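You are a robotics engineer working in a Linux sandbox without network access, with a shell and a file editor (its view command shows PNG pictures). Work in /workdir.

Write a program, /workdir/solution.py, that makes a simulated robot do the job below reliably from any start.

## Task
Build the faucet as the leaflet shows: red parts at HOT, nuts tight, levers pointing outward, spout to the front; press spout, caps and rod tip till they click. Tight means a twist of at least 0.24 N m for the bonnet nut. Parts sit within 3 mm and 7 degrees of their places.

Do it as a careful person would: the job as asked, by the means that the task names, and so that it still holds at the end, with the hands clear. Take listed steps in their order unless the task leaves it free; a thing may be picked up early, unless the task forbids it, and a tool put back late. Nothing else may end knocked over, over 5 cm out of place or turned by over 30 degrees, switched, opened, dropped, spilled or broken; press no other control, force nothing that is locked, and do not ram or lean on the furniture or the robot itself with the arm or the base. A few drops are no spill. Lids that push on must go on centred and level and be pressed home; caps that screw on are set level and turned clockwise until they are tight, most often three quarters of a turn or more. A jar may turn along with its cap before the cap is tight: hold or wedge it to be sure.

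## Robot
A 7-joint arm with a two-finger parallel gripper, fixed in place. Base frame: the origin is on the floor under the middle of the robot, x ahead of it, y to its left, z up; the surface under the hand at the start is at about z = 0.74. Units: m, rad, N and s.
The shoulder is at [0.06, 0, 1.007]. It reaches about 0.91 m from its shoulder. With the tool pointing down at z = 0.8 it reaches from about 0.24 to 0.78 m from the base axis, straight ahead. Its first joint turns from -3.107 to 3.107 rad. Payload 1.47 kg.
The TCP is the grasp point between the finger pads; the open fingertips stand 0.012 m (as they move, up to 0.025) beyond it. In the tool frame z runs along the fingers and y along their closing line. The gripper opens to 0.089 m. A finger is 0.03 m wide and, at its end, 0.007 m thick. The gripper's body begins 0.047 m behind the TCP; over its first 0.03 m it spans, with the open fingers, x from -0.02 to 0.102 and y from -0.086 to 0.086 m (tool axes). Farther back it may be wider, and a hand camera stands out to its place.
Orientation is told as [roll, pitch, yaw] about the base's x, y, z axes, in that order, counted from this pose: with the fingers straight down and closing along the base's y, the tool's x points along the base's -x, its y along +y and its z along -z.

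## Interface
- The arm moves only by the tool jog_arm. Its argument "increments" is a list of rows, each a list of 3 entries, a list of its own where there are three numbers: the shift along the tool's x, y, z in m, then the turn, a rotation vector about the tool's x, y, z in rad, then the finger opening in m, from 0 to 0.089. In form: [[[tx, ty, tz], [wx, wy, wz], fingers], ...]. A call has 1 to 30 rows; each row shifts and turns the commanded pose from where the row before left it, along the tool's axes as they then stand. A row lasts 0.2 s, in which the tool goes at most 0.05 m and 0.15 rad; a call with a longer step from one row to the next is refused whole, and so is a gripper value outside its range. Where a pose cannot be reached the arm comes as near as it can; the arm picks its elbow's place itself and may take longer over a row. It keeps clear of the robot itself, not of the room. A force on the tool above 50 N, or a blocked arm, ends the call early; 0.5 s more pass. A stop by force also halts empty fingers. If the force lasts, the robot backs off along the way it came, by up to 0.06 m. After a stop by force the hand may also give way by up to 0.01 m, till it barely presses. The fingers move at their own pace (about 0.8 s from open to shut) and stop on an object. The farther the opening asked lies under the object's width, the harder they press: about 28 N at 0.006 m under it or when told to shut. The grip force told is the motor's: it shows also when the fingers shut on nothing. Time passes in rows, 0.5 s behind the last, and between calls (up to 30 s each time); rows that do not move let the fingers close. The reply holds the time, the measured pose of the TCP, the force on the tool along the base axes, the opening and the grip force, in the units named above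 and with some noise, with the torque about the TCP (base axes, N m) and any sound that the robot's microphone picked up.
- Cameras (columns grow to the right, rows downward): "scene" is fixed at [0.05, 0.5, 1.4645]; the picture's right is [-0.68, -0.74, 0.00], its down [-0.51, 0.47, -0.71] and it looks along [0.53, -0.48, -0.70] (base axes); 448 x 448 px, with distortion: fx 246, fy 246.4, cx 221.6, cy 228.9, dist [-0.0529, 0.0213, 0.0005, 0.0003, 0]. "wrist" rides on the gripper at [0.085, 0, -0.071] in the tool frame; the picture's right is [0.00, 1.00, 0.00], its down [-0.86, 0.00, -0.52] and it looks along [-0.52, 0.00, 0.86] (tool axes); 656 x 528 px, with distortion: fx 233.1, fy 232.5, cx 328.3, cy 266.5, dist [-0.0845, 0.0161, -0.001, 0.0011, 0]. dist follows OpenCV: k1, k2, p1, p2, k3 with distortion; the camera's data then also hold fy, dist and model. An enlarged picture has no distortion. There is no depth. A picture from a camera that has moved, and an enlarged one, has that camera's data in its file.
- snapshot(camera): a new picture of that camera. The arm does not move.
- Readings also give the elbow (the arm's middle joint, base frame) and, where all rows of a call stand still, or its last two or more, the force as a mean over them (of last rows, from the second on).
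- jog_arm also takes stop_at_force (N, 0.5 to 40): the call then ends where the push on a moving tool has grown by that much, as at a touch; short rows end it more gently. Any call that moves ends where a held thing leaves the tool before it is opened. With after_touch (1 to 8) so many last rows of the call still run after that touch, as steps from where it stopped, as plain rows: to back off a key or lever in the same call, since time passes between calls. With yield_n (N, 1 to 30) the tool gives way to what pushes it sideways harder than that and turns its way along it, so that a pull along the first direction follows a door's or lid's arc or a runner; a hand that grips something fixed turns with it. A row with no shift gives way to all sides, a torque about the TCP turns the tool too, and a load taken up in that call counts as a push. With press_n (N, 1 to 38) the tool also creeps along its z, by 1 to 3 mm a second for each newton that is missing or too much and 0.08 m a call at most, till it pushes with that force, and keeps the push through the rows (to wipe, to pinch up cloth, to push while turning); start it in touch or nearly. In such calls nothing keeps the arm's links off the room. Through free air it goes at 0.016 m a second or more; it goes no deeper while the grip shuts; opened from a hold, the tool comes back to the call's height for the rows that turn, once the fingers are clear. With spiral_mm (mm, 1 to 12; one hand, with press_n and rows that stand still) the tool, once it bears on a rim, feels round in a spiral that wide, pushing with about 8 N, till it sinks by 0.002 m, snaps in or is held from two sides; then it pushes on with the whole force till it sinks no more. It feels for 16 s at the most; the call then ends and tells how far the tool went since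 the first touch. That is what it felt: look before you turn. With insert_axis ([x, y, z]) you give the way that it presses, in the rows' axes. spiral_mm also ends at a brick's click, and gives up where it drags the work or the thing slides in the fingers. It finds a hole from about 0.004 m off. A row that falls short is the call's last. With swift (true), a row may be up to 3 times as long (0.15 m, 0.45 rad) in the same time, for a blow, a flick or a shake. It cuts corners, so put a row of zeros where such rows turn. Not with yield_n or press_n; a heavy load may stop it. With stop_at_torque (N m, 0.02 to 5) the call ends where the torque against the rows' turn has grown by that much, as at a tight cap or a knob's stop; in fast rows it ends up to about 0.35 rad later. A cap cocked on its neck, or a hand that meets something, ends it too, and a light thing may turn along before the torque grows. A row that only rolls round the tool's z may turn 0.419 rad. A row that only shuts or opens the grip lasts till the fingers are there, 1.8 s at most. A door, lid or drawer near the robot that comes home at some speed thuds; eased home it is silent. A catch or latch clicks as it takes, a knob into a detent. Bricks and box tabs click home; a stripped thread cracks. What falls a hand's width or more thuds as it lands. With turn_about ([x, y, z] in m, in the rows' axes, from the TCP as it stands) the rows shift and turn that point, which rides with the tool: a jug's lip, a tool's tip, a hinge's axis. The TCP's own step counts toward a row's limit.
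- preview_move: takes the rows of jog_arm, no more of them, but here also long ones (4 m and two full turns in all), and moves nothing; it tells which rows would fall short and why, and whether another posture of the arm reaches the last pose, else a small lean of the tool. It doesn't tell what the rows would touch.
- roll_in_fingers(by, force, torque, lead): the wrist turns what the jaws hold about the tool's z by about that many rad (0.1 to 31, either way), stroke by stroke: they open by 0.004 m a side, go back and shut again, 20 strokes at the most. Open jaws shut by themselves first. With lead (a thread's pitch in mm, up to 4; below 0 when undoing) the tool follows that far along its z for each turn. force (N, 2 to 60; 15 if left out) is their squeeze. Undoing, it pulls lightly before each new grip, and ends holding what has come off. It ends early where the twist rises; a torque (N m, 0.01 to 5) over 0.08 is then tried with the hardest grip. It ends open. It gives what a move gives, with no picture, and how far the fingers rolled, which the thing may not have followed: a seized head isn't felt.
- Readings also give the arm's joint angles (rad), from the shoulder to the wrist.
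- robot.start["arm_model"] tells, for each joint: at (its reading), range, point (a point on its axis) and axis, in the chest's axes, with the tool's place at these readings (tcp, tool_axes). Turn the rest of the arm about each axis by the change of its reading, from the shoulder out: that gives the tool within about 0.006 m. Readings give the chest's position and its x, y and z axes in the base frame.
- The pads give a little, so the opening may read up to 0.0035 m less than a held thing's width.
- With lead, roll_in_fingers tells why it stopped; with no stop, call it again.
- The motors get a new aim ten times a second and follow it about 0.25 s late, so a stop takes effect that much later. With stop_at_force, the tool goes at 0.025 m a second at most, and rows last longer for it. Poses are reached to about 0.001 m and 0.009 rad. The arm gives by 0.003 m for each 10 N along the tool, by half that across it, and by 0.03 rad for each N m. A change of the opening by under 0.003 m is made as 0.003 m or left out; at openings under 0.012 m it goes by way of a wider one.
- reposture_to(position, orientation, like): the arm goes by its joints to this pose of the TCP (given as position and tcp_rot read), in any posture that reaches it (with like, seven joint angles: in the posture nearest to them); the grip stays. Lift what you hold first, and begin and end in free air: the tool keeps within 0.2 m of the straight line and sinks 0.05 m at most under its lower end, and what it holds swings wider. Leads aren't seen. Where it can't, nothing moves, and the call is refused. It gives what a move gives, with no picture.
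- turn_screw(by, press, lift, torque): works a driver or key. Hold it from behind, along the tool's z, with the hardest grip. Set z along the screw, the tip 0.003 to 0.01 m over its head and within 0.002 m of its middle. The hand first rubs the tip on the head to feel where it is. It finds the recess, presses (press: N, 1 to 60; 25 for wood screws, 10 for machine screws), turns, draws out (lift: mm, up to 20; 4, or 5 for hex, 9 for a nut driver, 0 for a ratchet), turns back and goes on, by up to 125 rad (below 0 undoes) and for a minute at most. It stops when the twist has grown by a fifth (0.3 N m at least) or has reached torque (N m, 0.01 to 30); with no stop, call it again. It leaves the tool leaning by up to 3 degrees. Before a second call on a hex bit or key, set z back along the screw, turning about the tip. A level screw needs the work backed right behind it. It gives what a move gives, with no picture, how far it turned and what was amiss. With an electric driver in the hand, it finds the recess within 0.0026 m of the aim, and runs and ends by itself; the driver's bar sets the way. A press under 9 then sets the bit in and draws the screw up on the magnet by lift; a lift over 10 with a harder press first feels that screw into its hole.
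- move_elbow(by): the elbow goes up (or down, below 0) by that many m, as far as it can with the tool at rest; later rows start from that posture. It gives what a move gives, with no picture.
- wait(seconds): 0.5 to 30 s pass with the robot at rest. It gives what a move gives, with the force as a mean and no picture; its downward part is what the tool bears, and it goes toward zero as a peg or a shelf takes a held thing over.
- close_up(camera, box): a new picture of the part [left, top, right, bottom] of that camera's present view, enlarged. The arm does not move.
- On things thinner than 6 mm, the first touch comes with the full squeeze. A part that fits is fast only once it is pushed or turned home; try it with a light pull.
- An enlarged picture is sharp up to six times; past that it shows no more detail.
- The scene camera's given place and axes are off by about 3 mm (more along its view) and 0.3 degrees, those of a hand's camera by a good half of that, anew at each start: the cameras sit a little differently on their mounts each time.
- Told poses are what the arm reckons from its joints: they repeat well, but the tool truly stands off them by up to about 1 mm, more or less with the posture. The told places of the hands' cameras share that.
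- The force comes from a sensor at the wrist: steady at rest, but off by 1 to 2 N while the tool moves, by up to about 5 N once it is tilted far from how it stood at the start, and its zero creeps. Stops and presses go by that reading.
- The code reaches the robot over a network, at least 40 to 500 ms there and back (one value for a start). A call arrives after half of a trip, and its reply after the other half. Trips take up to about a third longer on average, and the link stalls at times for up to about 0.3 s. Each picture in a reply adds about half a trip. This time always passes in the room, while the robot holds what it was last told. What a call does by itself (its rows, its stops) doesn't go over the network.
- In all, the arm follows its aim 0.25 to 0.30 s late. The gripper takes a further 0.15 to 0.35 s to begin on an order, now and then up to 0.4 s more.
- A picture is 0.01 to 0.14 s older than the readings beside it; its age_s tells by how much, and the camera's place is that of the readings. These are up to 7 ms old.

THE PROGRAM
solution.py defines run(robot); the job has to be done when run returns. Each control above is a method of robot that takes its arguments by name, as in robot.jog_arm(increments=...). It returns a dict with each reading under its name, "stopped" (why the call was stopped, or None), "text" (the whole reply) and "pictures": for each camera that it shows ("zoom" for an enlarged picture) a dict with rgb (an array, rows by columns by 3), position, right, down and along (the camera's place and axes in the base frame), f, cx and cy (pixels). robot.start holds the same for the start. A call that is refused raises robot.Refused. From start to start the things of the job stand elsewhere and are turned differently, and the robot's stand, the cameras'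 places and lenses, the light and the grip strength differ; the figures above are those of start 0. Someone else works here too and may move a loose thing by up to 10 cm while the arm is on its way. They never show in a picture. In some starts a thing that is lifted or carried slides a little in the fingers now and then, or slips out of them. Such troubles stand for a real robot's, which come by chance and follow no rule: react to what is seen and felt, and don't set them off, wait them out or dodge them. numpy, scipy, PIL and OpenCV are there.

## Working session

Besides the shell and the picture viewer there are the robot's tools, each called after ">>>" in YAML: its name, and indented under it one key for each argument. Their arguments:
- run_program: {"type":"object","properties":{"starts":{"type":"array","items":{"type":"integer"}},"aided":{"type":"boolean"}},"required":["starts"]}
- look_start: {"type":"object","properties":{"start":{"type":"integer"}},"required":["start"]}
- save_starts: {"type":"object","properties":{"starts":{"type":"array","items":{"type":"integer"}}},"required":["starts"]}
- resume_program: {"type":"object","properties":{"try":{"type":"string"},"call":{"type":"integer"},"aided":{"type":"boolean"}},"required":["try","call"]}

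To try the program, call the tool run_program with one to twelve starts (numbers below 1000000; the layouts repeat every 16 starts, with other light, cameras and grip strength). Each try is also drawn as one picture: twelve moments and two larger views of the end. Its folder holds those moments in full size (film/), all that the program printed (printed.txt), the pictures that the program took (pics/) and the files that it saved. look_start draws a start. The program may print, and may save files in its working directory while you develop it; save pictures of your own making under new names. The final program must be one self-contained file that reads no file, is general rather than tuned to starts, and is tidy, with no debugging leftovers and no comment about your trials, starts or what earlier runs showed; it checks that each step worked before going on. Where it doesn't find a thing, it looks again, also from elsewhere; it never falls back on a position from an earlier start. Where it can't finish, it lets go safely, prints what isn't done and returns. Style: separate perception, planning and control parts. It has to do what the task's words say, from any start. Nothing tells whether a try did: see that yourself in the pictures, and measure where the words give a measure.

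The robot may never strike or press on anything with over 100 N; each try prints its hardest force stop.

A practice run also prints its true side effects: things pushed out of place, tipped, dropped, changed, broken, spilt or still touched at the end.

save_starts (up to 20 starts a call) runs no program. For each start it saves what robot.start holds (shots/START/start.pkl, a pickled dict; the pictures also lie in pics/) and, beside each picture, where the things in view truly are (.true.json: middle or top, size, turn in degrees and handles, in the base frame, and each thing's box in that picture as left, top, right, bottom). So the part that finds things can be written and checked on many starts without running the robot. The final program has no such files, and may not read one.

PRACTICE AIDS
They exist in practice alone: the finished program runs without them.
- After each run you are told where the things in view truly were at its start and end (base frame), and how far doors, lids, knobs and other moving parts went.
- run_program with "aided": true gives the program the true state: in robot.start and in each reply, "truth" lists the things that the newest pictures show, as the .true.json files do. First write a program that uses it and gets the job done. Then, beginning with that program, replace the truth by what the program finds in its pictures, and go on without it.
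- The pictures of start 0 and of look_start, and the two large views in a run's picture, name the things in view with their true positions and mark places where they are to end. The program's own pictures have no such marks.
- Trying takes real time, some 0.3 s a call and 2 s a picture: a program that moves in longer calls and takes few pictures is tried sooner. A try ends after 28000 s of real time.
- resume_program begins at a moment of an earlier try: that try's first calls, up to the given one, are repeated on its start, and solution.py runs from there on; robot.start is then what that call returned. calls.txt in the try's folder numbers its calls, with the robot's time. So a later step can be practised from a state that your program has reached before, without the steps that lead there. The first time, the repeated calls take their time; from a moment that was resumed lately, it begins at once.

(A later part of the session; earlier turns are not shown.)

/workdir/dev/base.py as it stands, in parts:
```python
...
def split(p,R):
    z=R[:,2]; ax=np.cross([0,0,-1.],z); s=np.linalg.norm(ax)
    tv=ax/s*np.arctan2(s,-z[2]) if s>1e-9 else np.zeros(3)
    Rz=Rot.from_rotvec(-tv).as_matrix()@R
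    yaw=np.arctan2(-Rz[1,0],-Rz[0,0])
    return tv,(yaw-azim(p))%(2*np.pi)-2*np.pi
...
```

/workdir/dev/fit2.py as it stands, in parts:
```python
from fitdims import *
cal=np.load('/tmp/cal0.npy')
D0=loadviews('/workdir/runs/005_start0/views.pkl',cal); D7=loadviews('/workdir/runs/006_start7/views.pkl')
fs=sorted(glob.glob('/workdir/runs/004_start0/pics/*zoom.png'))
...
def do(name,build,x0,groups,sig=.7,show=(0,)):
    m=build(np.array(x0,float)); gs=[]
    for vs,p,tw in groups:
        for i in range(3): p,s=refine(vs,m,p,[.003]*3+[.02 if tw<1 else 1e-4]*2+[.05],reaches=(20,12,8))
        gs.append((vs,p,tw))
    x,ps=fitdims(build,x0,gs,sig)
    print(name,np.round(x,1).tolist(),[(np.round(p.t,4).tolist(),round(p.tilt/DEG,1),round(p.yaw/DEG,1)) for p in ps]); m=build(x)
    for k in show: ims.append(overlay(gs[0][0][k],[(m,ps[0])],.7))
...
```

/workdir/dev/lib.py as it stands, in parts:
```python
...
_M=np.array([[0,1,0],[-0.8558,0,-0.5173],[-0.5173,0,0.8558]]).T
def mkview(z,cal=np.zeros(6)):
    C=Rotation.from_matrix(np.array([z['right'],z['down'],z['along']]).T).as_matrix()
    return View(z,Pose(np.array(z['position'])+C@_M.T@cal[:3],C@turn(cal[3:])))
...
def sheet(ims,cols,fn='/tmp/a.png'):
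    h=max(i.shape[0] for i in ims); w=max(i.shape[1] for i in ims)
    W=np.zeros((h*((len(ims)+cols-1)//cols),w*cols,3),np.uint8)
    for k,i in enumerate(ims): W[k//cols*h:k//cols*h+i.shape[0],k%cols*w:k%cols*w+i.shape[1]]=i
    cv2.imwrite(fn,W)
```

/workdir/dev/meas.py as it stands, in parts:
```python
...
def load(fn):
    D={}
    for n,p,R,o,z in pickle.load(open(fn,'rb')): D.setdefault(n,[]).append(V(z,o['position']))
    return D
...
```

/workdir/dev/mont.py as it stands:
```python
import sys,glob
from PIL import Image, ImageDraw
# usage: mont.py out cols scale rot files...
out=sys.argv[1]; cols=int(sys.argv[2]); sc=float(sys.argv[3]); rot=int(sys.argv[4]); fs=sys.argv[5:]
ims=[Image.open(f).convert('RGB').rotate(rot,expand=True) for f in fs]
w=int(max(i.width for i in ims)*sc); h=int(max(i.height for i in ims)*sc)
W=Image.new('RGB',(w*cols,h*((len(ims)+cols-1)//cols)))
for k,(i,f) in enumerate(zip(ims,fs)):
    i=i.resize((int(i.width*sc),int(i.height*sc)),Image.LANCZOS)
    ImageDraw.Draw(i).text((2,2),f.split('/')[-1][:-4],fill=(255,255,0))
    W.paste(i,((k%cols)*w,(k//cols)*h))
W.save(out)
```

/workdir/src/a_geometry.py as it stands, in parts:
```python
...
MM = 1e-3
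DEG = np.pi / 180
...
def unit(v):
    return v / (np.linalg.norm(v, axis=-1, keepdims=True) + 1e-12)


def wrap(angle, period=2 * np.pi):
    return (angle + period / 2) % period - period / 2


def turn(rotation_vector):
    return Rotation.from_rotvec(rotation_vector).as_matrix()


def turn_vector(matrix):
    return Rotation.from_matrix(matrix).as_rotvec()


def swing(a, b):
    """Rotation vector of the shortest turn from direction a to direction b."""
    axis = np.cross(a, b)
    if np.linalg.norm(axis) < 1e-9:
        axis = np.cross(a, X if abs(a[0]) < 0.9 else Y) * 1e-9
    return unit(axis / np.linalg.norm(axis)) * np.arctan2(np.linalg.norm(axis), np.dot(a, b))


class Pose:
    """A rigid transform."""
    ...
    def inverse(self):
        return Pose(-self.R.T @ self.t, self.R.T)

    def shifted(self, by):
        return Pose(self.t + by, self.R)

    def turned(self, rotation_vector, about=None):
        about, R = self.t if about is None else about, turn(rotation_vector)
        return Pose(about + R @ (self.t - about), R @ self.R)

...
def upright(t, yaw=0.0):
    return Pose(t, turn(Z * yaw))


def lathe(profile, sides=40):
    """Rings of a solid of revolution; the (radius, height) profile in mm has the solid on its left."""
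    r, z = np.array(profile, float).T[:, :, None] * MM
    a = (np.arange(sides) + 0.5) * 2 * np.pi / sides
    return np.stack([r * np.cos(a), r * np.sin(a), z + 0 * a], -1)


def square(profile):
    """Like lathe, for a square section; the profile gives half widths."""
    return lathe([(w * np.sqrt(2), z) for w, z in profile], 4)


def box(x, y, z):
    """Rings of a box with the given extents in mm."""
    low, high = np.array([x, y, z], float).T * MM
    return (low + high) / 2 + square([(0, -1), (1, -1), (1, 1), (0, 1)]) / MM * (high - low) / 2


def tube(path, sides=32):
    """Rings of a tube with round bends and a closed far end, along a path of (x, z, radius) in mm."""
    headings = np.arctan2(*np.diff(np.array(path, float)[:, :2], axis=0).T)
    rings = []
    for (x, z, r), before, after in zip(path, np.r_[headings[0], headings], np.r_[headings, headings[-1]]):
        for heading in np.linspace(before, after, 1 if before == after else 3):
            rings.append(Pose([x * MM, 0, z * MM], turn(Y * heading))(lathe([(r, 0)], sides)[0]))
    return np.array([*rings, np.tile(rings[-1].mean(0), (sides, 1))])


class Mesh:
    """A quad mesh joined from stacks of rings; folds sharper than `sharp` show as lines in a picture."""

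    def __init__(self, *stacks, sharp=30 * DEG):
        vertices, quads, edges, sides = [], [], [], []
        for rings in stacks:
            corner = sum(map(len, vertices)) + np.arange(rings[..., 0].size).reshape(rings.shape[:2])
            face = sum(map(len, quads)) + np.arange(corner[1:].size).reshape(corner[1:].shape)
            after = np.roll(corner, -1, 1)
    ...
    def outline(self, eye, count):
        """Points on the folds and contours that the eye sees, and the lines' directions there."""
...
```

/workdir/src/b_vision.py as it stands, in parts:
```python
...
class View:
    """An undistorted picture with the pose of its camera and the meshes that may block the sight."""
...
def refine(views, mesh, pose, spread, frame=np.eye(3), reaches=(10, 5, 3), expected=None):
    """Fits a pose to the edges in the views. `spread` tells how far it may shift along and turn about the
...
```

View /tmp/a.png

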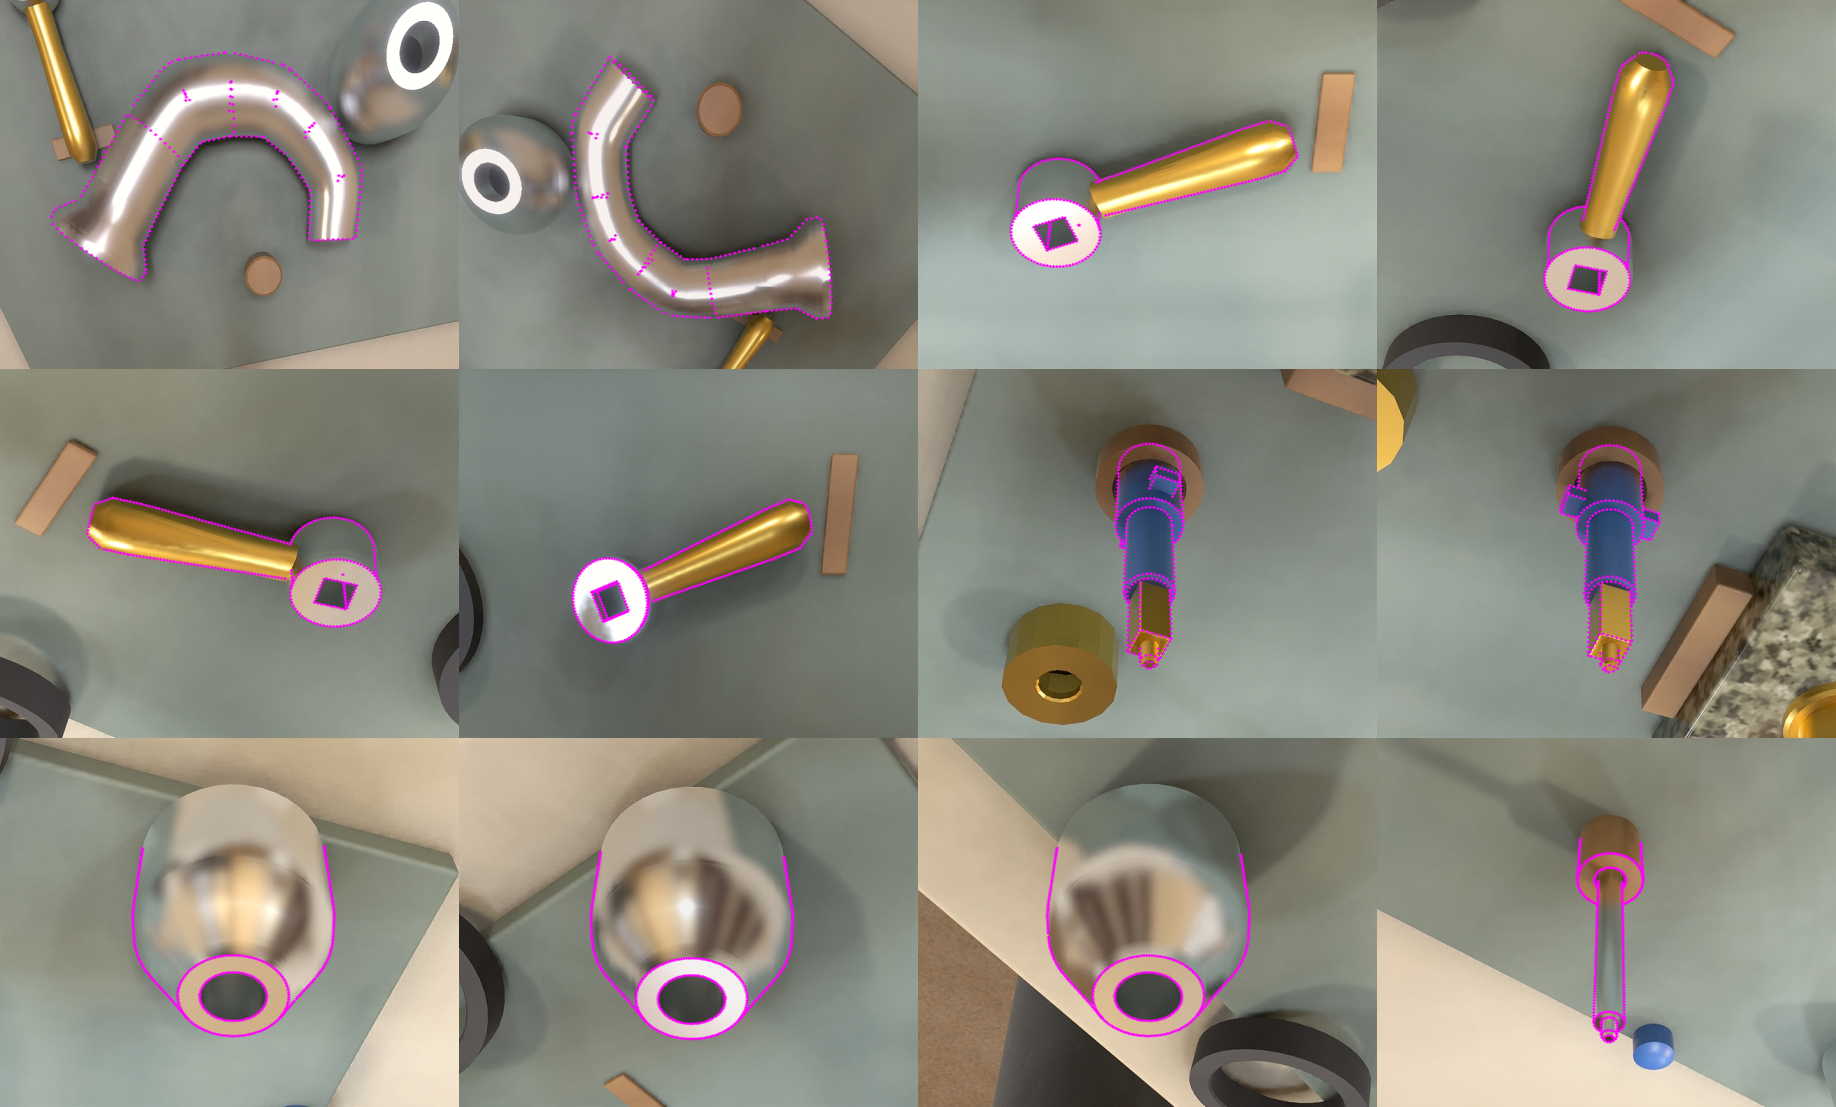

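```bash
cd /workdir; python3 - <<'EOF'
s=open('src/a_geometry.py').read()
a=s.index('def tube('); b=s.index('class Mesh')
s=s[:a]+'''def tube(path, sides=32):
    """Rings of a tube with a closed far end, along a path of (x, z, radius) in mm."""
    steps = unit(np.diff(np.array(path, float)[:, :2], axis=0))
    headings = np.arctan2(*np.vstack([steps[:1], steps[1:] + steps[:-1], steps[-1:]]).T)
    rings = [Pose([x * MM, 0, z * MM], turn(Y * heading))(lathe([(r, 0)], sides)[0])
             for (x, z, r), heading in zip(path, headings)]
    return np.array([*rings, np.tile(rings[-1].mean(0), (sides, 1))])


'''+s[b:]
open('src/a_geometry.py','w').write(s)
EOF
cd dev; cat > fit3.py <<'EOF'
exec(open('fit2.py').read().split("def spout")[0])
def spout(x):
    return Mesh(lathe([(0,30),(9.5,30),(9.5,1.3),(x[0],0),(x[1],0),(x[2],x[3]),(x[4],x[5]),(x[6],28),(x[7],x[8]),(x[9],x[8])]),tube([(0,x[8],x[9]),*x[10:].reshape(-1,3)]),sharp=60*DEG)
x0=[10.8, 22.3, 22.5, 5.0, 15.8, 14.1, 14.8, 13.9, 53, 13.4, 2.6, 66, 13.2, 5,71,13.2, 16.5, 82.4, 12.8, 29,90.5,12.2,34, 92.2, 12.0, 49.8, 93.1, 11.7, 69,88.5,11.3,74, 85.5, 11.2, 87.7, 68.0, 11.0]
x0=[10.8, 22.3, 22.5, 5.0, 15.8, 14.1, 14.8, 13.9, 52, 13.7, 3.3, 69.2, 13.8, 16.5, 82.4, 13.2, 32.6, 91.8, 12.0, 49.8, 93.1, 11.7, 72.6, 87.4, 11.5, 87.7, 68.0, 11.0]
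u=unit(np.array([.07,.997,-.1])); f=unit(np.array([.997,-.07,0.0])); f=unit(f-u*(f@u))
do('spout',spout,x0,[(D7['spout'],Pose([.5962,.0283,.7713],np.c_[f,np.cross(u,f),u]),.01),(D0['spout'],upright([.4647,-.329,.7499],np.pi),.01)],1.5,(0,4))
def lever(x):
    h=lathe([(x[3],10.5),(x[4],x[5]),(x[6],x[7]),(x[8],x[9]),(0,x[9])],24)
    return Mesh(lathe([(6.2,0),(x[0],0),(x[1],16),(6.2,16)]),square([(6.3,16),(x[2],16),(x[2],0),(6.3,0)]),Pose([0,0,x[10]*MM],turn(Y*(np.pi/2+x[11]*DEG)))(h),sharp=60*DEG)
do('lever',lever,[11.5,11,4.1,4.3,6.4,51,6.4,58,3.9,62,7.8,0],[(D0['lever'],upright([.4167,.2109,.749],110*DEG),.01),(D7['lever'],upright([.2078,.4387,.749],140*DEG),.01)],1,(0,1,2,4))
def bell(x): return Mesh(lathe([(19,0),(x[0],0),(x[1],x[2]),(x[3],x[4]),(x[5],x[6]),(x[7],x[9]),(x[8],x[9]),(x[8],38)]),sharp=50*DEG)
do('bell',bell,[22.5,22.5,21.5,21.6,28,15.3,38,11,6.7,45],[(D0['bell'],upright([.3344,.3454,.7485]),1e4),(D0['bell2'],upright([.53,-.315,.7485]),1e4)],1.5,())
def cart(x):
    return Mesh(lathe([(8.8,9),(x[0],x[1]),(x[2],x[1]),(x[2],x[3]-.8),(x[2]-.8,x[3]),(0,x[3])]),square([(x[4],x[3]),(x[4],x[5]),(0,x[5])]),lathe([(x[6],x[5]),(x[6],x[7]-1),(x[6]-.9,x[7]),(0,x[7])],20),box((-x[8],x[8]),(-x[9],x[9]),(x[10],x[11])),lathe([(9,0),(x[12],0),(x[12],x[13]),(x[14],x[13]),(x[14],3)]))
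do('cart',cart,[8.8,25.6,5.9,51.5,3.7,67.1,2,72.7,12.7,3.3,16,21.4,15,9,10.2],[(D0['cart'],upright([.595,.2105,.749],90*DEG),1e4),(D7['cart'],upright([.3789,.5353,.749],-45*DEG),1e4)],1,(0,1))
sheet(ims,4)
import lib
for fn in ['005_start0','006_start7']:
  last=None
  for n,p,R,o,z in pickle.load(open(f'/workdir/runs/{fn}/views.pkl','rb')):
    C=np.array([z['right'],z['down'],z['along']]).T; Rt=C@lib._M.T
    e=z['position']-(o['position']+Rt@[.085,0,-.0705])
    if n!=last: print('\n',n,end=' ')
    print(np.round(e*1000,1),end=' '); last=n
EOF
python3 fit3.py
```

```text
score [0.69 0.72 0.61 0.71 0.65 0.76 0.69 0.71 0.69 0.61 0.72 0.77]
spout [10.7, 22.4, 22.5, 5.0, 15.8, 14.1, 14.7, 13.9, 51.8, 13.8, 3.9, 69.9, 13.8, 16.7, 82.4, 13.2, 32.9, 91.8, 12.0, 50.6, 92.9, 11.7, 72.8, 87.0, 11.4, 87.7, 67.9, 11.0] [([0.5962, 0.0285, 0.7714], np.float64(96.2), np.float64(-1.3)), ([0.4651, -0.3292, 0.75], np.float64(2.3), np.float64(180.0))]
score [0.84 0.8  0.82 0.77 0.84 0.83 0.08 0.76 0.7  0.72]
lever [11.0, 11.0, 4.2, 4.2, 6.4, 50.6, 6.4, 58.1, 3.9, 62.0, 7.7, -0.4] [([0.4173, 0.2103, 0.7497], np.float64(2.3), np.float64(109.7)), ([0.2079, 0.4388, 0.7492], np.float64(2.0), np.float64(139.6))]
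score [0.82 0.89 0.84 0.83 0.77 0.68]
bell [22.6, 22.5, 22.1, 21.6, 27.9, 13.8, 40.2, 11.0, 6.7, 44.9] [([0.3338, 0.3454, 0.7487], np.float64(0.0), np.float64(-2.5)), ([0.5297, -0.3141, 0.7487], np.float64(0.0), np.float64(-0.9))]
score [0.81 0.78 0.77 0.81 0.82 0.86 0.84 0.82 0.77 0.82]
cart [8.8, 25.9, 5.9, 51.8, 3.7, 67.4, 2.0, 73.0, 12.7, 3.3, 17.8, 21.8, 15.0, 10.0, 10.2] [([0.5948, 0.2108, 0.7493], np.float64(0.0), np.float64(90.0)), ([0.3789, 0.5352, 0.7492], np.float64(0.0), np.float64(-45.3))]

 hot [-0.2  0.5  0.1] [-0.5  0.9 -0.1] [-0.4  0.9 -0.3] [-0.6  0.7 -0.5] 
 mid [-0.4  0.4 -0.3] [-0.3  0.9 -0.4] [-1.   1.1 -0.4] [-0.2  0.8 -0.1] 
 cold [-0.   0.7  0.2] [-0.5  1.1 -0.1] [0.1 1.3 0.1] [-0.4  1.  -0.3] 
 cart [-0.2  1.1  0. ] [-0.4  0.9 -0.4] [0.  1.1 0.4] [-0.2  1.   0.2] 
 nut [-0.2  0.6 -0.1] [-0.5  0.6 -0.1] [ 0.1  0.7 -0.1] [-0.2  0.2 -1.2] 
 rod [ 0.1  0.6 -0. ] [-0.1  0.6 -0.4] [-0.3  0.1 -0.3] [-0.3  0.4 -0.5] 
 lever [-0.5  0.6  0.1] [-0.5  1.  -0.1] [-0.3  1.   0.1] [ 0.   0.8 -0.1] 
 ring [0.1 0.7 0. ] [-0.3  0.7 -0.3] [-0.1  0.7  0. ] [-0.1  0.8  0.1] 
 tip [-0.5  1.   0.3] [-0.5  0.8 -0.1] [-0.1  0.6 -0.2] [-0.5  1.2 -0.4] 
 cap [-0.2  1.2  0. ] [-0.5  0.9 -0.2] [-0.1  1.3  0.3] [-0.7  1.1  0.1] 
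 bell [-0.2  0.7 -0. ] [-0.1  0.7 -0.1] [ 0.1  0.7 -0.4] [ 0.2  0.5 -0.1] 
 spout [0.  0.7 0.1] [-0.2  0.8  0.2] [-0.2  1.   0. ] [-0.3  0.8 -0.2] 
 spout [-0.   0.8 -0.5] [-0.2  0.1 -0.4] [-0.4  0.9 -1. ] [-0.5  0.9 -0.7] [0.2 0.8 0. ] [ 0.   1.1 -0. ] 
 cart [-0.4  0.2 -0.1] [ 0.2  0.4 -0.6] [0.6 0.8 0.3] [-0.2  0.4 -0.4] 
 lever [-0.1  0.5  0.3] [-0.2  0.7  0.4] [-0.1 -0.3 -0.5] [-0.2  0.4 -0.3] 
```

```bash
cd /workdir/dev; cat > cal3.py <<'EOF'
from lib import *
import lib
from scipy.optimize import least_squares
cal=np.load('/tmp/cal0.npy')
L=pickle.load(open('/workdir/runs/005_start0/views.pkl','rb'))
valve=Mesh(lathe([(0,20),(18.5,20),(18.5,22.7),(17.3,24),(14,24),(14,46),(10.5,46),(9.5,44.9),(9.5,30)]))
M={'ring':(Mesh(lathe([(20,0),(25.55,0),(25.55,10),(19.9,10),(19.2,9.3),(19.2,.7),(20,0)])),[.4168,.1425,.7485]),'hot':(valve,[.545,.1125,.7486]),'cold':(valve,[.5443,-.0911,.7487]),
'nut':(Mesh(lathe([(0,0),(17.85,0),(17.85,17.6),(7.3,17.6),(6.6,16.8),(6.6,15)])),[.5949,.2856,.7488]),'cap':(Mesh(lathe([(0,0),(9,0),(9,10.2),(5.4,12),(0,13)]),sharp=.7),[.4659,-.1401,.7485]),'tip':(Mesh(lathe([(0,0),(8,0),(8,13.2),(5,15),(0,16)]),sharp=.7),[.4356,-.0823,.7486])}
obs=[]
for n,p,R,o,z in L:
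    if n not in M: continue
    v=mkview(z,cal); ps,s=refine([v],M[n][0],upright(M[n][1]),[.003]*3+[1e-5]*3,reaches=(12,8,4,3))
    loc=v.camera.inverse()(ps.t); C=Rotation.from_matrix(np.array([z['right'],z['down'],z['along']]).T).as_matrix()
    obs.append((n,loc,C,np.array(z['position']),np.array(o['position']),rmat:=Rotation.from_euler('xyz',o['tcp_rot']).as_matrix()@np.diag([-1,1,-1])))
    print(n,np.round((ps.t-M[n][1])*1000,2),round(s,2))
names=list(M)
for mode in (0,1,2):
    def res(x):
        out=[]
        for n,loc,C,pc,pt,Rt in obs:
            if mode==2: C=Rt@lib._M
            p=pc if mode==0 else pt+C@lib._M.T@[.085,0,-.0705]
            out.append(p+C@(x[:3]+loc+np.cross(x[3:6],loc))-x[6+3*names.index(n):][:3])
        return np.r_[np.concatenate(out)*1000,x[:3]*50,x[3:6]*50]
    r=least_squares(res,np.r_[np.zeros(6),np.concatenate([M[n][1] for n in names])],x_scale=1e-3)
    print(mode,np.round(r.x[:6]*1000,2),np.round(r.fun[:-6].reshape(-1,3).std(0),3),np.round(r.x[6:]*1000,1))
EOF
python3 cal3.py
```

```text
hot [-0.18 -0.19  0.37] 0.75
hot [-0.04 -0.23  0.47] 0.72
hot [-0.33  0.09  0.08] 0.75
hot [-0.64  0.26 -0.07] 0.74
cold [ 0.56 -0.44  0.5 ] 0.75
cold [-0.16  0.24  0.1 ] 0.73
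cold [ 0.29 -0.   -0.11] 0.75
cold [-0.27 -0.22 -0.54] 0.73
nut [-0.59 -0.14  0.9 ] 0.85
nut [-0.37  0.36  0.97] 0.84
nut [ 1.07 -0.04  1.56] 0.86
nut [-0.74 -0.49 -0.52] 0.83
ring [0.48 0.18 0.49] 0.88
ring [-0.3   0.02 -0.24] 0.86
ring [ 0.29 -0.24  0.55] 0.86
ring [0.05 0.12 0.7 ] 0.9
tip [ 0.13 -0.39  0.21] 0.9
tip [-0.1  -0.83 -1.19] 0.85
tip [-0.5  -0.48 -1.08] 0.88
tip [-0.07  1.38 -1.35] 0.91
cap [0.4  0.54 0.08] 0.91
cap [-0.98  0.34 -0.71] 0.9
cap [ 0.05 -0.17  0.26] 0.88
cap [-0.26  0.05 -1.41] 0.9
0 [-0.25 -3.26  4.28 -0.3  -1.19 -0.14] [0.413 0.38  0.538] [ 416.9  142.5  742.4  544.7  112.5  742.4  544.4  -91.2  742.2  594.7
  285.5  743.   465.7 -139.9  741.6  435.5  -82.4  741.3]
1 [-0.57 -2.29  2.39 -0.9   0.01 -2.11] [0.331 0.293 0.349] [ 417.   141.8  744.6  545.1  111.7  744.8  544.6  -92.2  744.4  594.9
  285.   745.6  466.1 -141.   743.7  435.9  -83.2  743.6]
2 [-0.47 -2.33  2.59 -0.34 -0.4  -0.69] [0.323 0.265 0.352] [ 416.9  141.8  744.4  545.1  111.7  744.5  544.5  -92.2  744.2  594.9
  285.1  745.4  466.  -141.   743.4  435.8  -83.2  743.3]
```

```bash
cd /workdir/src; cat > a_models.py <<'EOF'


# Parts stand on z = 0 with their axis along z; a lever's handle and the spout's nose point along x.
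RING = Mesh(lathe([(20, 0), (25.5, 0), (25.5, 10), (19.9, 10), (19.2, 9.3), (19.2, 0.7), (20, 0)]))
CARTRIDGE = Mesh(lathe([(0, 0), (8.8, 0), (8.8, 26), (5.9, 26), (5.9, 51), (5.1, 51.8), (0, 51.8)], 32),
                 square([(3.7, 51.8), (3.7, 67.4), (0, 67.4)]),
                 lathe([(2, 67.4), (2, 72), (1.1, 73), (0, 73)], 16),
                 box((-12.7, 12.7), (-3.3, 3.3), (17.8, 21.8)))
NUT = Mesh(lathe([(15, 0), (17.85, 0), (17.85, 17.7), (7.3, 17.7), (6.6, 16.9), (6.6, 14), (15, 14), (15, 0)]))
BELL = Mesh(lathe([(19.5, 0), (22.5, 0), (22.5, 22), (21.6, 28), (13.8, 40.2), (11, 45), (6.7, 45), (6.7, 38),
                   (19.5, 22), (19.5, 0)]), sharp=50 * DEG)
LEVER = Mesh(lathe([(6.2, 0), (11, 0), (11, 16), (6.2, 16)]), square([(6.3, 16), (4.2, 16), (4.2, 0), (6.3, 0)]),
             Pose([0, 0, 7.8 * MM], turn(Y * np.pi / 2))(
                 lathe([(4.2, 10), (6.4, 50.6), (6.4, 58), (3.9, 62), (0, 62)], 24)), sharp=60 * DEG)
CAP = Mesh(lathe([(0, 0), (9, 0), (9, 10.2), (5.4, 12), (0, 13)]), sharp=40 * DEG)
ROD = Mesh(lathe([(0, 0), (4, 0), (4, 84), (2, 84), (2, 88.4), (1.3, 89.3), (0, 89.3)], 24))
TIP = Mesh(lathe([(0, 0), (8, 0), (8, 13.1), (4.8, 15), (0, 16)]), sharp=40 * DEG)
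SPOUT = Mesh(lathe([(0, 30), (9.5, 30), (9.5, 1.3), (10.7, 0), (22.4, 0), (22.4, 5), (15.8, 14.1), (14.7, 28),
                    (13.9, 51.8)]),
             tube([(0, 51.8, 13.8), (3.9, 69.9, 13.8), (16.7, 82.4, 13.2), (32.9, 91.8, 12), (50.6, 92.9, 11.7),
                   (72.8, 87, 11.4), (87.7, 67.9, 11)]), sharp=60 * DEG)

# The deck's frame lies on the mat under the spout's stub, with x to the rear and y toward HOT.
SLAB = Mesh(box((-52, 52), (-145, 145), (0, 20)))
FLANGE = [(0, 20), (18.5, 20), (18.5, 22.7), (17.3, 24)]
VALVE = Mesh(lathe(FLANGE + [(14, 24), (14, 46), (10.5, 46), (9.5, 44.9), (9.5, 24), (0, 24)]))
STUB = Mesh(lathe(FLANGE + [(9, 24), (9, 54.5), (7.5, 56), (0, 56)]))
GUIDE = Mesh(lathe([(0, 20), (8, 20), (8, 42), (5.6, 42), (4.6, 40.8), (4.6, 24), (0, 24)]))
FITTINGS = {"hot": (VALVE, Pose([0, 101.6 * MM, 0])), "cold": (VALVE, Pose([0, -101.6 * MM, 0])),
            "stub": (STUB, Pose()), "guide": (GUIDE, Pose([37 * MM, 0, 0]))}

WIDEST = 0.089


def fingertips(opening):
    """How far the fingertips stand beyond the TCP: the fingers swing on links 55 mm long."""
    return np.sqrt(0.055 ** 2 - (opening / 2 - 0.009) ** 2) - 0.030


def hand_boxes(opening):
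    """The hand as boxes (x, y and z extents in mm) in the tool frame; fingers first."""
    gap, tip = opening / 2 / MM, fingertips(opening) / MM
    finger = [((-15, 15), (gap, gap + 7), (tip - 18, tip)), ((-15, 15), (gap, gap + 14), (tip - 40, tip - 16)),
              ((-15, 15), (gap + 3, gap + 27), (tip - 56, tip - 32)), ((-15, 15), (gap, gap + 42), (-85, tip - 52))]
    return finger + [(x, (-y[1], -y[0]), z) for x, y, z in finger] + [
        ((-21, 21), (-55, 55), (-80, -47)), ((-38, 38), (-58, 58), (-160, -80)), ((-62, -20), (-22, 22), (-140, -85)),
        ((66, 102), (-16, 16), (-92, -47)), ((20, 80), (-10, 10), (-135, -75)), ((-50, 50), (-50, 50), (-290, -160))]
EOF
cat > /workdir/dev/exp1.py <<'EOF'

SHOULDER = np.array([0.06, 0, 1.007])
DOWNWARD = np.diag([-1.0, 1, -1])
def azimuth(p): return np.arctan2(p[1], p[0] - SHOULDER[0])
def hand_at(t, yaw): return Pose(t, turn(Z * yaw) @ DOWNWARD)
def lean_and_roll(hand):
    lean = swing(-Z, hand.axis); level = turn(-lean) @ hand.R
    return lean, wrap(np.arctan2(level[1, 0], level[0, 0]) - azimuth(hand.t))
class Arm:
    def __init__(self, robot):
        self.robot, self.opening = robot, WIDEST
        self.note(robot.start)
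        self.lens = robot.start['pictures']['wrist']
        self.mount = self.pose.inverse() @ Pose(self.lens['position'], Rotation.from_matrix(np.c_[self.lens['right'], self.lens['down'], self.lens['along']]).as_matrix())
    def note(self, o):
        self.reply = o
        self.pose = Pose(o['position'], Rotation.from_euler('xyz', o['tcp_rot']).as_matrix() @ DOWNWARD)
        self.width = o['grip_width']; self.force = np.array(o.get('mean force', o['contact_force']))
        return o
    def follow(self, poses, **k):
        rows = [[(a.R.T @ (b.t - a.t)).tolist(), turn_vector(a.R.T @ b.R).tolist(), float(self.opening)] for a, b in zip([self.pose] + poses, poses)]
        for i in range(0, len(rows), 30):
            o = self.note(self.robot.jog_arm(increments=rows[i:i + 30], **k))
            if o['stopped']: print('   stopped:', o['stopped']); break
        return o
    def move(self, goal, step=0.045, **k):
        a = self.pose; (l0, r0), (l1, r1) = lean_and_roll(a), lean_and_roll(goal)
        j = -self.reply['joint angles'][6]; r0 = j + wrap(r0 - j)
        if abs(wrap(r1 - r0)) < 0.1: r1 = r0 + wrap(r1 - r0)
        n = int(max(np.linalg.norm(goal.t - a.t) / step, (abs(r1 - r0) + np.linalg.norm(l1 - l0) + 1.3 * abs(azimuth(goal.t) - azimuth(a.t))) / 0.13)) + 1
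        ps = []
        for u in np.arange(1, n + 1) / n:
            t = a.t + u * (goal.t - a.t)
            ps.append(Pose(t, turn(l0 + u * (l1 - l0)) @ hand_at(t, azimuth(t) + np.pi + r0 + u * (r1 - r0)).R))
        return self.follow(ps, **k)
    def travel(self, goal, z=0.93):
        z = max(z, goal.t[2])
        if self.pose.t[2] < z - 0.005: self.move(self.pose.shifted(Z * (z - self.pose.t[2])))
        self.move(goal.shifted(Z * (z - goal.t[2])))
        if z > goal.t[2]: self.move(goal)
    def settle(self, goal, point=np.zeros(3), tol=0.3 * MM):
        for i in range(6):
            e = goal(point) - self.pose(point)
            if np.linalg.norm(e[:2]) < tol and abs(e[2]) < 0.6 * MM and np.linalg.norm(turn_vector(goal.R @ self.pose.R.T)) < 0.008: break
            self.move(goal)
        print('   settle', i, np.round((goal(point) - self.pose(point)) / MM, 2))
    def grip(self, w):
        self.opening = w
        o = self.follow([self.pose] * 2)
        print('   grip', w, o['grip_width'], o['finger_force'], o['contact_force'])
    def look(self, point, half, blockers=()):
        cam = self.pose @ self.mount; d = cam.inverse()(point); L = self.lens
        xy = d[:2] / d[2]; r2 = xy @ xy; u = np.array([L['cx'], L['cy']]) + L['f'] * xy * (1 + L['dist'][0] * r2 + L['dist'][1] * r2 * r2)
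        h = max(44, half * L['f'] / d[2])
        o = self.robot.close_up(camera='wrist', box=[int(u[0] - h * 1.24), int(u[1] - h), int(u[0] + h * 1.24), int(u[1] + h)])
        return View(o['pictures']['zoom'], cam, [(Mesh(*[box(*b) for b in hand_boxes(self.width)[:9]]), self.pose), *blockers])
    def say(self, tag=''):
        o = self.reply
        print('  ', tag, 't', o['time'], 'F', o['contact_force'], o.get('mean force', ''), 'T', o['torque'], 'w', o['grip_width'], o['finger_force'], [l for l in o['text'].split('\n') if l.split(':')[0] not in ('time','position','tcp_rot','contact_force','mean force','torque','grip_width','finger_force','joint angles','elbow','chest position','chest axes',"joints allow a turn about the tool's z of")])
NSHOT = [0]
def dump(v, items, tag):
    im = v.rgb[..., ::-1].copy()
    for mesh, pose in items:
        for p in v.outline(mesh, pose, 300)[1]: cv2.circle(im, tuple(int(round(c * 16)) for c in p), 10, (255, 0, 255), -1, cv2.LINE_AA, 4)
    NSHOT[0] += 1
    cv2.imwrite(f'o{NSHOT[0]:03d}_{tag}.png', im)
def viewpose(arm, P, yaw, theta, dist):
    h = hand_at([0, 0, 0], yaw)
    return h.shifted(P - dist * h.R @ [-np.sin(theta), 0, np.cos(theta)] - h.R @ arm.mount.t)
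def pick(arm, mesh, pose, yaw, width, tips, round_=True):
    c = pose(mesh.centre)
    arm.opening = min(WIDEST, width + 0.03)
    vs = []
    for y in (yaw + (0.9 if wrap(yaw - azimuth(c) - np.pi) < 0 else -0.9), yaw):
        arm.travel(viewpose(arm, c, y, 0.6, 0.2 + mesh.radius * .6)); vs.append(arm.look(c, mesh.radius + 0.01))
    pose, s = refine(vs, mesh, pose, [.003, .003, .001, .03, .03, 1e-5 if round_ else .05], reaches=(20, 12, 6, 3))
    print('  seen', np.round(pose.t, 4), round(pose.tilt / DEG, 1), round(pose.yaw / DEG, 1), round(s, 2))
    if not round_: yaw = pose.yaw + np.round((yaw - pose.yaw) / (np.pi / 2)) * np.pi / 2
    hand = hand_at(np.zeros(3), yaw)
    if pose.tilt > 1.5 * DEG: hand = hand.turned(swing(Z, pose.axis))
    hand = hand.shifted(pose([0, 0, tips + fingertips(width)]))
    arm.opening = width + 0.016
    arm.move(hand.shifted(Z * 0.06)); arm.move(hand.shifted(Z * 0.02)); arm.settle(hand.shifted(Z * 0.02), tol=.5 * MM); arm.move(hand, 0.004, stop_at_force=5); arm.say('down')
    arm.grip(max(0, width - 0.008))
    held = arm.pose.inverse() @ pose
    arm.move(arm.pose.shifted(Z * 0.03), 0.01); arm.say('lift')
    return held
def inhand(arm, mesh, held, round_, tag):
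    p = arm.pose @ held; v = arm.look(p(mesh.centre), mesh.radius)
    q, s = refine([v], mesh, p, [.002, .001, .001, .005, .03, 1e-5 if round_ else .03], arm.pose.R, reaches=(14, 8, 4, 3))
    dump(v, [(mesh, q)], tag); h = arm.pose.inverse() @ q
    print('  inhand', np.round(held.t / MM, 1), np.round(h.t / MM, 1), np.round(turn_vector(h.R @ held.R.T) / DEG, 1), round(s, 2))
    return h
def over(arm, mesh, held, seat, yaw, entry, round_, tag, target=None):
    """hover so that the part's bottom is just above entry height"""
    def goal(held, seat):
        if not round_: return seat @ held.inverse()
        h = hand_at([0, 0, 0], yaw); h = h.turned(swing((h @ held).axis, Z))
        return h.shifted(seat.t - h(held.t))
    seat = seat.shifted(Z * entry)
    arm.travel(goal(held, seat.shifted(Z * 0.025)), 0.95)
    held = inhand(arm, mesh, held, round_, tag)
    if target:
        m, p, c = target
        v = arm.look(p([0, 0, c]), 0.03, [(mesh, arm.pose @ held)])
        q, s = refine([v], m, p, [.002, .002, .0001, 1e-4, 1e-4, 1e-4], reaches=(14, 8, 4, 3)); dump(v, [(m, q)], tag + '_target')
        print('  target', np.round((q.t - p.t) / MM, 2), round(s, 2)); seat = seat.shifted((q.t - p.t) * [1, 1, 0])
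    arm.move(goal(held, seat.shifted(Z * 0.003))); arm.settle(goal(held, seat.shifted(Z * 0.003)), held.t)
    return held
def sink(arm, held, deck, depth, force=8, chunk=0.004):
    z0 = arm.pose.t[2]
    while z0 - arm.pose.t[2] < depth:
        o = arm.move(arm.pose.shifted(-Z * chunk), 0.001, stop_at_force=force)
        arm.say(f'z {deck.inverse()(arm.pose(held.t)).round(4) * 1000}')
        if o['stopped'] or o['contact_force'][2] > force: break
def release(arm, width):
    arm.grip(width + 0.012); arm.move(arm.pose.shifted(Z * 0.06), 0.02)
def setup(robot):
    arm = Arm(robot); cal = np.array([0.84, 0.76, -0.81, -2.74, -5.63, -0.85]) * MM
    M = np.array([[0, 1, 0], [-0.8558, 0, -0.5173], [-0.5173, 0, 0.8558]]).T
    arm.mount = Pose(np.array([.085, 0, -.0705]) + cal[:3], M @ turn(cal[3:]))
    return arm, upright([.5448, .0098, .749])
EOF
cat > /workdir/dev/mk.sh <<'EOF'
cd /workdir; cat src/a_geometry.py src/a_models.py src/b_vision.py dev/exp1.py > solution.py; cat >> solution.py
EOF
cd /workdir; sh dev/mk.sh <<'EOF'
def run(robot):
    arm, deck = setup(robot)
    hot = deck @ FITTINGS['hot'][1]
    print('RING')
    held = pick(arm, RING, upright([.417, .142, .749]), 3.14, .051, .002)
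    held = over(arm, RING, held, hot, 3.14, .046, True, 'ring', (VALVE, hot, .04))
    arm.move(arm.pose.shifted(-Z * 0.02), 0.005, stop_at_force=5)
    sink(arm, held, deck, .012); release(arm, .051)
    print('CART')
    held = pick(arm, CARTRIDGE, upright([.595, -.19, .749], np.pi / 2), 3.14, .0074, .053, False)
    held = over(arm, CARTRIDGE, held, upright(hot.t, np.pi / 2), 3.14, .046, False, 'cart', (VALVE, hot, .04))
    sink(arm, held, deck, .035); release(arm, .0074)
    print('NUT')
    held = pick(arm, NUT, upright([.595, .285, .749]), 3.14, .0355, .003)
    held = over(arm, NUT, held, hot, 3.14, .096, True, 'nut', (CARTRIDGE, upright(hot.t + Z * .022, np.pi / 2), .06))
    sink(arm, held, deck, .07, chunk=.006)
    arm.look(hot([0, 0, .05]), .04)
EOF
```

```text
(no output)
```

>>> run_program:
  starts: [0]

```text
start 0: the program ran to its end; ended at 128 s after 103 calls; force stops 0; side effects: fc nut is still touched; picture: runs/007_start0/film.png
truly, at the start (base frame, m): red cartridge middle [0.595, -0.19, 0.785], turned -90.0 degrees; chrome bell cover middle [0.53, -0.315, 0.771], turned -95.0 degrees; faucet lever middle [0.401, -0.224, 0.757], turned 155.0 degrees; blue cartridge middle [0.595, 0.21, 0.785], turned -90.0 degrees; chrome bell cover middle [0.334, 0.345, 0.771], turned 55.0 degrees; faucet lever middle [0.408, 0.234, 0.757], turned 110.0 degrees; black base ring middle [0.317, 0.262, 0.753], turned -45.0 degrees; black base ring middle [0.417, 0.142, 0.754], turned -137.0 degrees; black base ring middle [0.495, -0.2, 0.754], turned -90.0 degrees; drain lift rod middle [0.5, 0.32, 0.794], turned -90.0 degrees; bonnet nut middle [0.595, -0.265, 0.758], turned -90.0 degrees; red index cap middle [0.466, -0.141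, 0.755], turned 157.0 degrees; bonnet nut middle [0.595, 0.285, 0.758], turned -90.0 degrees; blue index cap middle [0.423, 0.393, 0.755], turned -32.0 degrees; faucet spout middle [0.423, -0.33, 0.803], turned -90.0 degrees; brass rod tip middle [0.436, -0.083, 0.757], turned 25.0 degrees
truly, at the end (base frame, m): red cartridge middle [0.545, 0.111, 0.809], turned -89.0 degrees; chrome bell cover middle [0.53, -0.315, 0.771], turned -95.0 degrees; faucet lever middle [0.401, -0.224, 0.757], turned 155.0 degrees; blue cartridge middle [0.595, 0.21, 0.785], turned -90.0 degrees; chrome bell cover middle [0.334, 0.345, 0.771], turned 55.0 degrees; faucet lever middle [0.408, 0.234, 0.757], turned 110.0 degrees; black base ring middle [0.317, 0.262, 0.753], turned -45.0 degrees; black base ring middle [0.545, 0.112, 0.774], turned -136.0 degrees; black base ring middle [0.495, -0.2, 0.754], turned -90.0 degrees; drain lift rod middle [0.5, 0.32, 0.794], turned -90.0 degrees; bonnet nut middle [0.595, -0.265, 0.758], turned -90.0 degrees; red index cap middle [0.466, -0.141, 0.755], turned 157.0 degrees; bonnet nut middle [0.544, 0.112, 0.798], turned -90.0 degrees; blue index cap middle [0.423, 0.393, 0.755], turned -32.0 degrees; faucet spout middle [0.422, -0.331, 0.802], turned -90.0 degrees; brass rod tip middle [0.436, -0.083, 0.757], turned 25.0 degrees
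0.01, -0.03] w 0.0076 27.5 []
   z [  0.7 101.2  36.2] t 70.0 F [0.1, 0.2, 0.1]  T [0.07, 0.02, -0.01] w 0.0076 27.6 []
   z [  0.9 101.2  32.7] t 71.6 F [-0.1, 0.0, -0.1]  T [0.05, -0.02, -0.01] w 0.0076 28.0 []
   z [  0.3 101.3  28.4] t 73.2 F [0.5, 0.5, -0.3]  T [0.11, -0.02, -0.01] w 0.0076 28.2 []
   z [  0.3 101.3  24.7] t 74.8 F [0.2, -0.1, -0.2]  T [0.04, 0.02, -0.01] w 0.0076 27.9 []
   stopped: stopped in row 5: the force on the tool changed by as much as was asked; the commanded pose now lies on the row's line, as far along as the tool got
   z [  0.8 101.4  24.7] t 76.6 F [0.0, 0.0, 0.1]  T [0.02, -0.02, -0.01] w 0.0076 27.5 ["stopped in row 5: the force on the tool changed by as much as was asked; the commanded pose now lies on the row's line, as far along as the tool got"]
   grip 0.0194 0.0196 0.1 [0.0, -0.1, 0.0]
NUT
  seen [0.5963 0.2847 0.7512] 0.5 -0.0 0.65
   settle 2 [-0.    0.05  0.38]
   down t 95.3 F [0.1, -0.4, 0.3]  T [0.06, 0.01, 0.0] w 0.052 0.1 []
   grip 0.027499999999999997 0.036 27.5 [0.0, -0.4, 0.2]
   lift t 98.8 F [-0.1, 0.1, -0.7]  T [-0.01, -0.02, -0.01] w 0.036 27.6 []
  inhand [ 0.  -0.1 27.9] [-0.6  0.2 29.2] [-0.1 -0.2  0. ] 0.68
  target [-0.39 -0.74  0.04] 0.55
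   settle 5 [0.82 0.53 1.16]
   z [ -1.  100.4  92.5] t 110.5 F [0.1, -0.5, -0.3]  T [0.08, -0.01, -0.01] w 0.036 27.2 []
   z [ -0.4 100.9  86.2] t 112.5 F [0.1, -0.3, -0.9]  T [0.05, 0.0, -0.01] w 0.036 27.6 []
   z [ -0.6 101.   79.5] t 114.5 F [0.1, -0.2, -0.6]  T [0.03, 0.01, -0.01] w 0.036 27.4 []
   z [ -0.6 100.9  72.7] t 116.5 F [-0.1, -0.4, -0.5]  T [0.07, -0.01, -0.02] w 0.036 27.5 []
   z [ -0.4 100.9  66.5] t 118.5 F [0.1, -0.2, -0.8]  T [0.05, -0.01, -0.01] w 0.036 27.6 []
   z [ -1.1 100.3  60.2] t 120.5 F [-0.4, -0.3, -0.6]  T [0.06, -0.07, 0.0] w 0.036 27.8 []
   z [ -1.  100.9  54.3] t 122.4 F [0.1, -0.4, -0.5]  T [0.06, 0.01, -0.01] w 0.036 27.5 []
   z [ -1.  100.3  47.7] t 124.4 F [0.0, -0.4, -0.3]  T [0.07, -0.03, -0.01] w 0.036 27.8 []
   z [  0.2 101.5  42.1] t 126.4 F [2.3, 1.5, -0.4]  T [0.08, -0.07, -0.01] w 0.036 27.4 []
   stopped: stopped in row 7: the force on the tool changed by as much as was asked; the commanded pose now lies on the row's line, as far along as the tool got
   z [-1.000e-01  1.015e+02  4.090e+01] t 128.3 F [0.8, 0.3, 0.6]  T [0.09, -0.05, 0.0] w 0.036 27.8 ["stopped in row 7: the force on the tool changed by as much as was asked; the commanded pose now lies on the row's line, as far along as the tool got"]
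```

```bash
cd /workdir; d=$(ls -d runs/* | tail -1); cut -c1-220 $d/printed.txt; tail -1 $d/calls.txt; python3 dev/mont.py /tmp/a.png 4 0.7 180 $d/o*.png $(ls $d/pics/*zoom.png | tail -1)
```

```text
RING
  seen [0.417  0.1418 0.7492] 0.2 0.0 0.7
   settle 1 [ 0.46 -0.11  0.13]
   down t 15.3 F [0.1, -0.1, 0.1]  T [0.02, 0.01, -0.02] w 0.0668 0.0 []
   grip 0.043 0.0508 27.0 [0.0, -0.2, 0.2]
   lift t 18.8 F [0.1, -0.3, 0.0]  T [0.05, 0.01, -0.01] w 0.0508 26.9 []
  inhand [-0.2  0.2 24.3] [ 0.2  0.1 24.2] [-0.  -0.2 -0. ] 0.78
  target [0.96 0.24 0.13] 0.83
   settle 5 [-0.   -0.55 -0.26]
   z [  1.6 101.7  25.4] t 31.7 F [0.1, -0.3, 0.0]  T [0.05, 0.01, -0.02] w 0.0508 27.6 []
   z [  1.1 102.   20.9] t 33.2 F [0.0, 0.1, 0.0]  T [-0.01, 0.0, -0.01] w 0.0508 27.0 []
   stopped: stopped in row 5: the force on the tool changed by as much as was asked; the commanded pose now lies on the row's line, as far along as the tool got
   z [  1.2 101.9  20.2] t 35.0 F [-0.2, -0.1, 0.7]  T [0.04, 0.0, -0.01] w 0.0508 27.0 ["stopped in row 5: the force on the tool changed by as much as was asked; the commanded pose now lies on the row's line, as far alo
   grip 0.063 0.0628 0.0 [0.0, 0.0, 0.3]
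CART
  seen [ 0.5951 -0.19    0.7492] 0.1 90.1 0.7
   settle 0 [-0.32  0.07  0.38]
   down t 51.3 F [-0.2, -0.3, -0.3]  T [0.04, -0.04, -0.01] w 0.0236 0.0 []
   grip 0 0.0076 27.4 [-0.2, -0.3, -0.2]
   lift t 54.4 F [-0.4, 0.0, -0.5]  T [-0.01, -0.05, -0.02] w 0.0076 27.9 []
  inhand [-0.  -0.8 78.1] [ 0.1 -0.3 77.4] [ 0.1 -0.1 -0.1] 0.62
  target [0.59 0.16 0.  ] 0.69
   settle 5 [-0.55 -0.04  0.05]
   z [  0.8 101.   44.4] t 66.8 F [0.1, -0.1, -0.2]  T [0.02, 0.0, -0.01] w 0.0076 28.0 []
   z [  1.  101.2  40.9] t 68.4 F [0.0, -0.2, -0.1]  T [0.07, 0.01, -0.03] w 0.0076 27.5 []
   z [  0.7 101.2  36.2] t 70.0 F [0.1, 0.2, 0.1]  T [0.07, 0.02, -0.01] w 0.0076 27.6 []
   z [  0.9 101.2  32.7] t 71.6 F [-0.1, 0.0, -0.1]  T [0.05, -0.02, -0.01] w 0.0076 28.0 []
   z [  0.3 101.3  28.4] t 73.2 F [0.5, 0.5, -0.3]  T [0.11, -0.02, -0.01] w 0.0076 28.2 []
   z [  0.3 101.3  24.7] t 74.8 F [0.2, -0.1, -0.2]  T [0.04, 0.02, -0.01] w 0.0076 27.9 []
   stopped: stopped in row 5: the force on the tool changed by as much as was asked; the commanded pose now lies on the row's line, as far along as the tool got
   z [  0.8 101.4  24.7] t 76.6 F [0.0, 0.0, 0.1]  T [0.02, -0.02, -0.01] w 0.0076 27.5 ["stopped in row 5: the force on the tool changed by as much as was asked; the commanded pose now lies on the row's line, as far alo
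   grip 0.0194 0.0196 0.1 [0.0, -0.1, 0.0]
NUT
  seen [0.5963 0.2847 0.7512] 0.5 -0.0 0.65
   settle 2 [-0.    0.05  0.38]
   down t 95.3 F [0.1, -0.4, 0.3]  T [0.06, 0.01, 0.0] w 0.052 0.1 []
   grip 0.027499999999999997 0.036 27.5 [0.0, -0.4, 0.2]
   lift t 98.8 F [-0.1, 0.1, -0.7]  T [-0.01, -0.02, -0.01] w 0.036 27.6 []
  inhand [ 0.  -0.1 27.9] [-0.6  0.2 29.2] [-0.1 -0.2  0. ] 0.68
  target [-0.39 -0.74  0.04] 0.55
   settle 5 [0.82 0.53 1.16]
   z [ -1.  100.4  92.5] t 110.5 F [0.1, -0.5, -0.3]  T [0.08, -0.01, -0.01] w 0.036 27.2 []
   z [ -0.4 100.9  86.2] t 112.5 F [0.1, -0.3, -0.9]  T [0.05, 0.0, -0.01] w 0.036 27.6 []
   z [ -0.6 101.   79.5] t 114.5 F [0.1, -0.2, -0.6]  T [0.03, 0.01, -0.01] w 0.036 27.4 []
   z [ -0.6 100.9  72.7] t 116.5 F [-0.1, -0.4, -0.5]  T [0.07, -0.01, -0.02] w 0.036 27.5 []
   z [ -0.4 100.9  66.5] t 118.5 F [0.1, -0.2, -0.8]  T [0.05, -0.01, -0.01] w 0.036 27.6 []
   z [ -1.1 100.3  60.2] t 120.5 F [-0.4, -0.3, -0.6]  T [0.06, -0.07, 0.0] w 0.036 27.8 []
   z [ -1.  100.9  54.3] t 122.4 F [0.1, -0.4, -0.5]  T [0.06, 0.01, -0.01] w 0.036 27.5 []
   z [ -1.  100.3  47.7] t 124.4 F [0.0, -0.4, -0.3]  T [0.07, -0.03, -0.01] w 0.036 27.8 []
   z [  0.2 101.5  42.1] t 126.4 F [2.3, 1.5, -0.4]  T [0.08, -0.07, -0.01] w 0.036 27.4 []
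   stopped: stopped in row 7: the force on the tool changed by as much as was asked; the commanded pose now lies on the row's line, as far along as the tool got
   z [-1.000e-01  1.015e+02  4.090e+01] t 128.3 F [0.8, 0.3, 0.6]  T [0.09, -0.05, 0.0] w 0.036 27.8 ["stopped in row 7: the force on the tool changed by as much as was asked; the commanded pose now lies on the row's lin
103 128.3 s close_up
```

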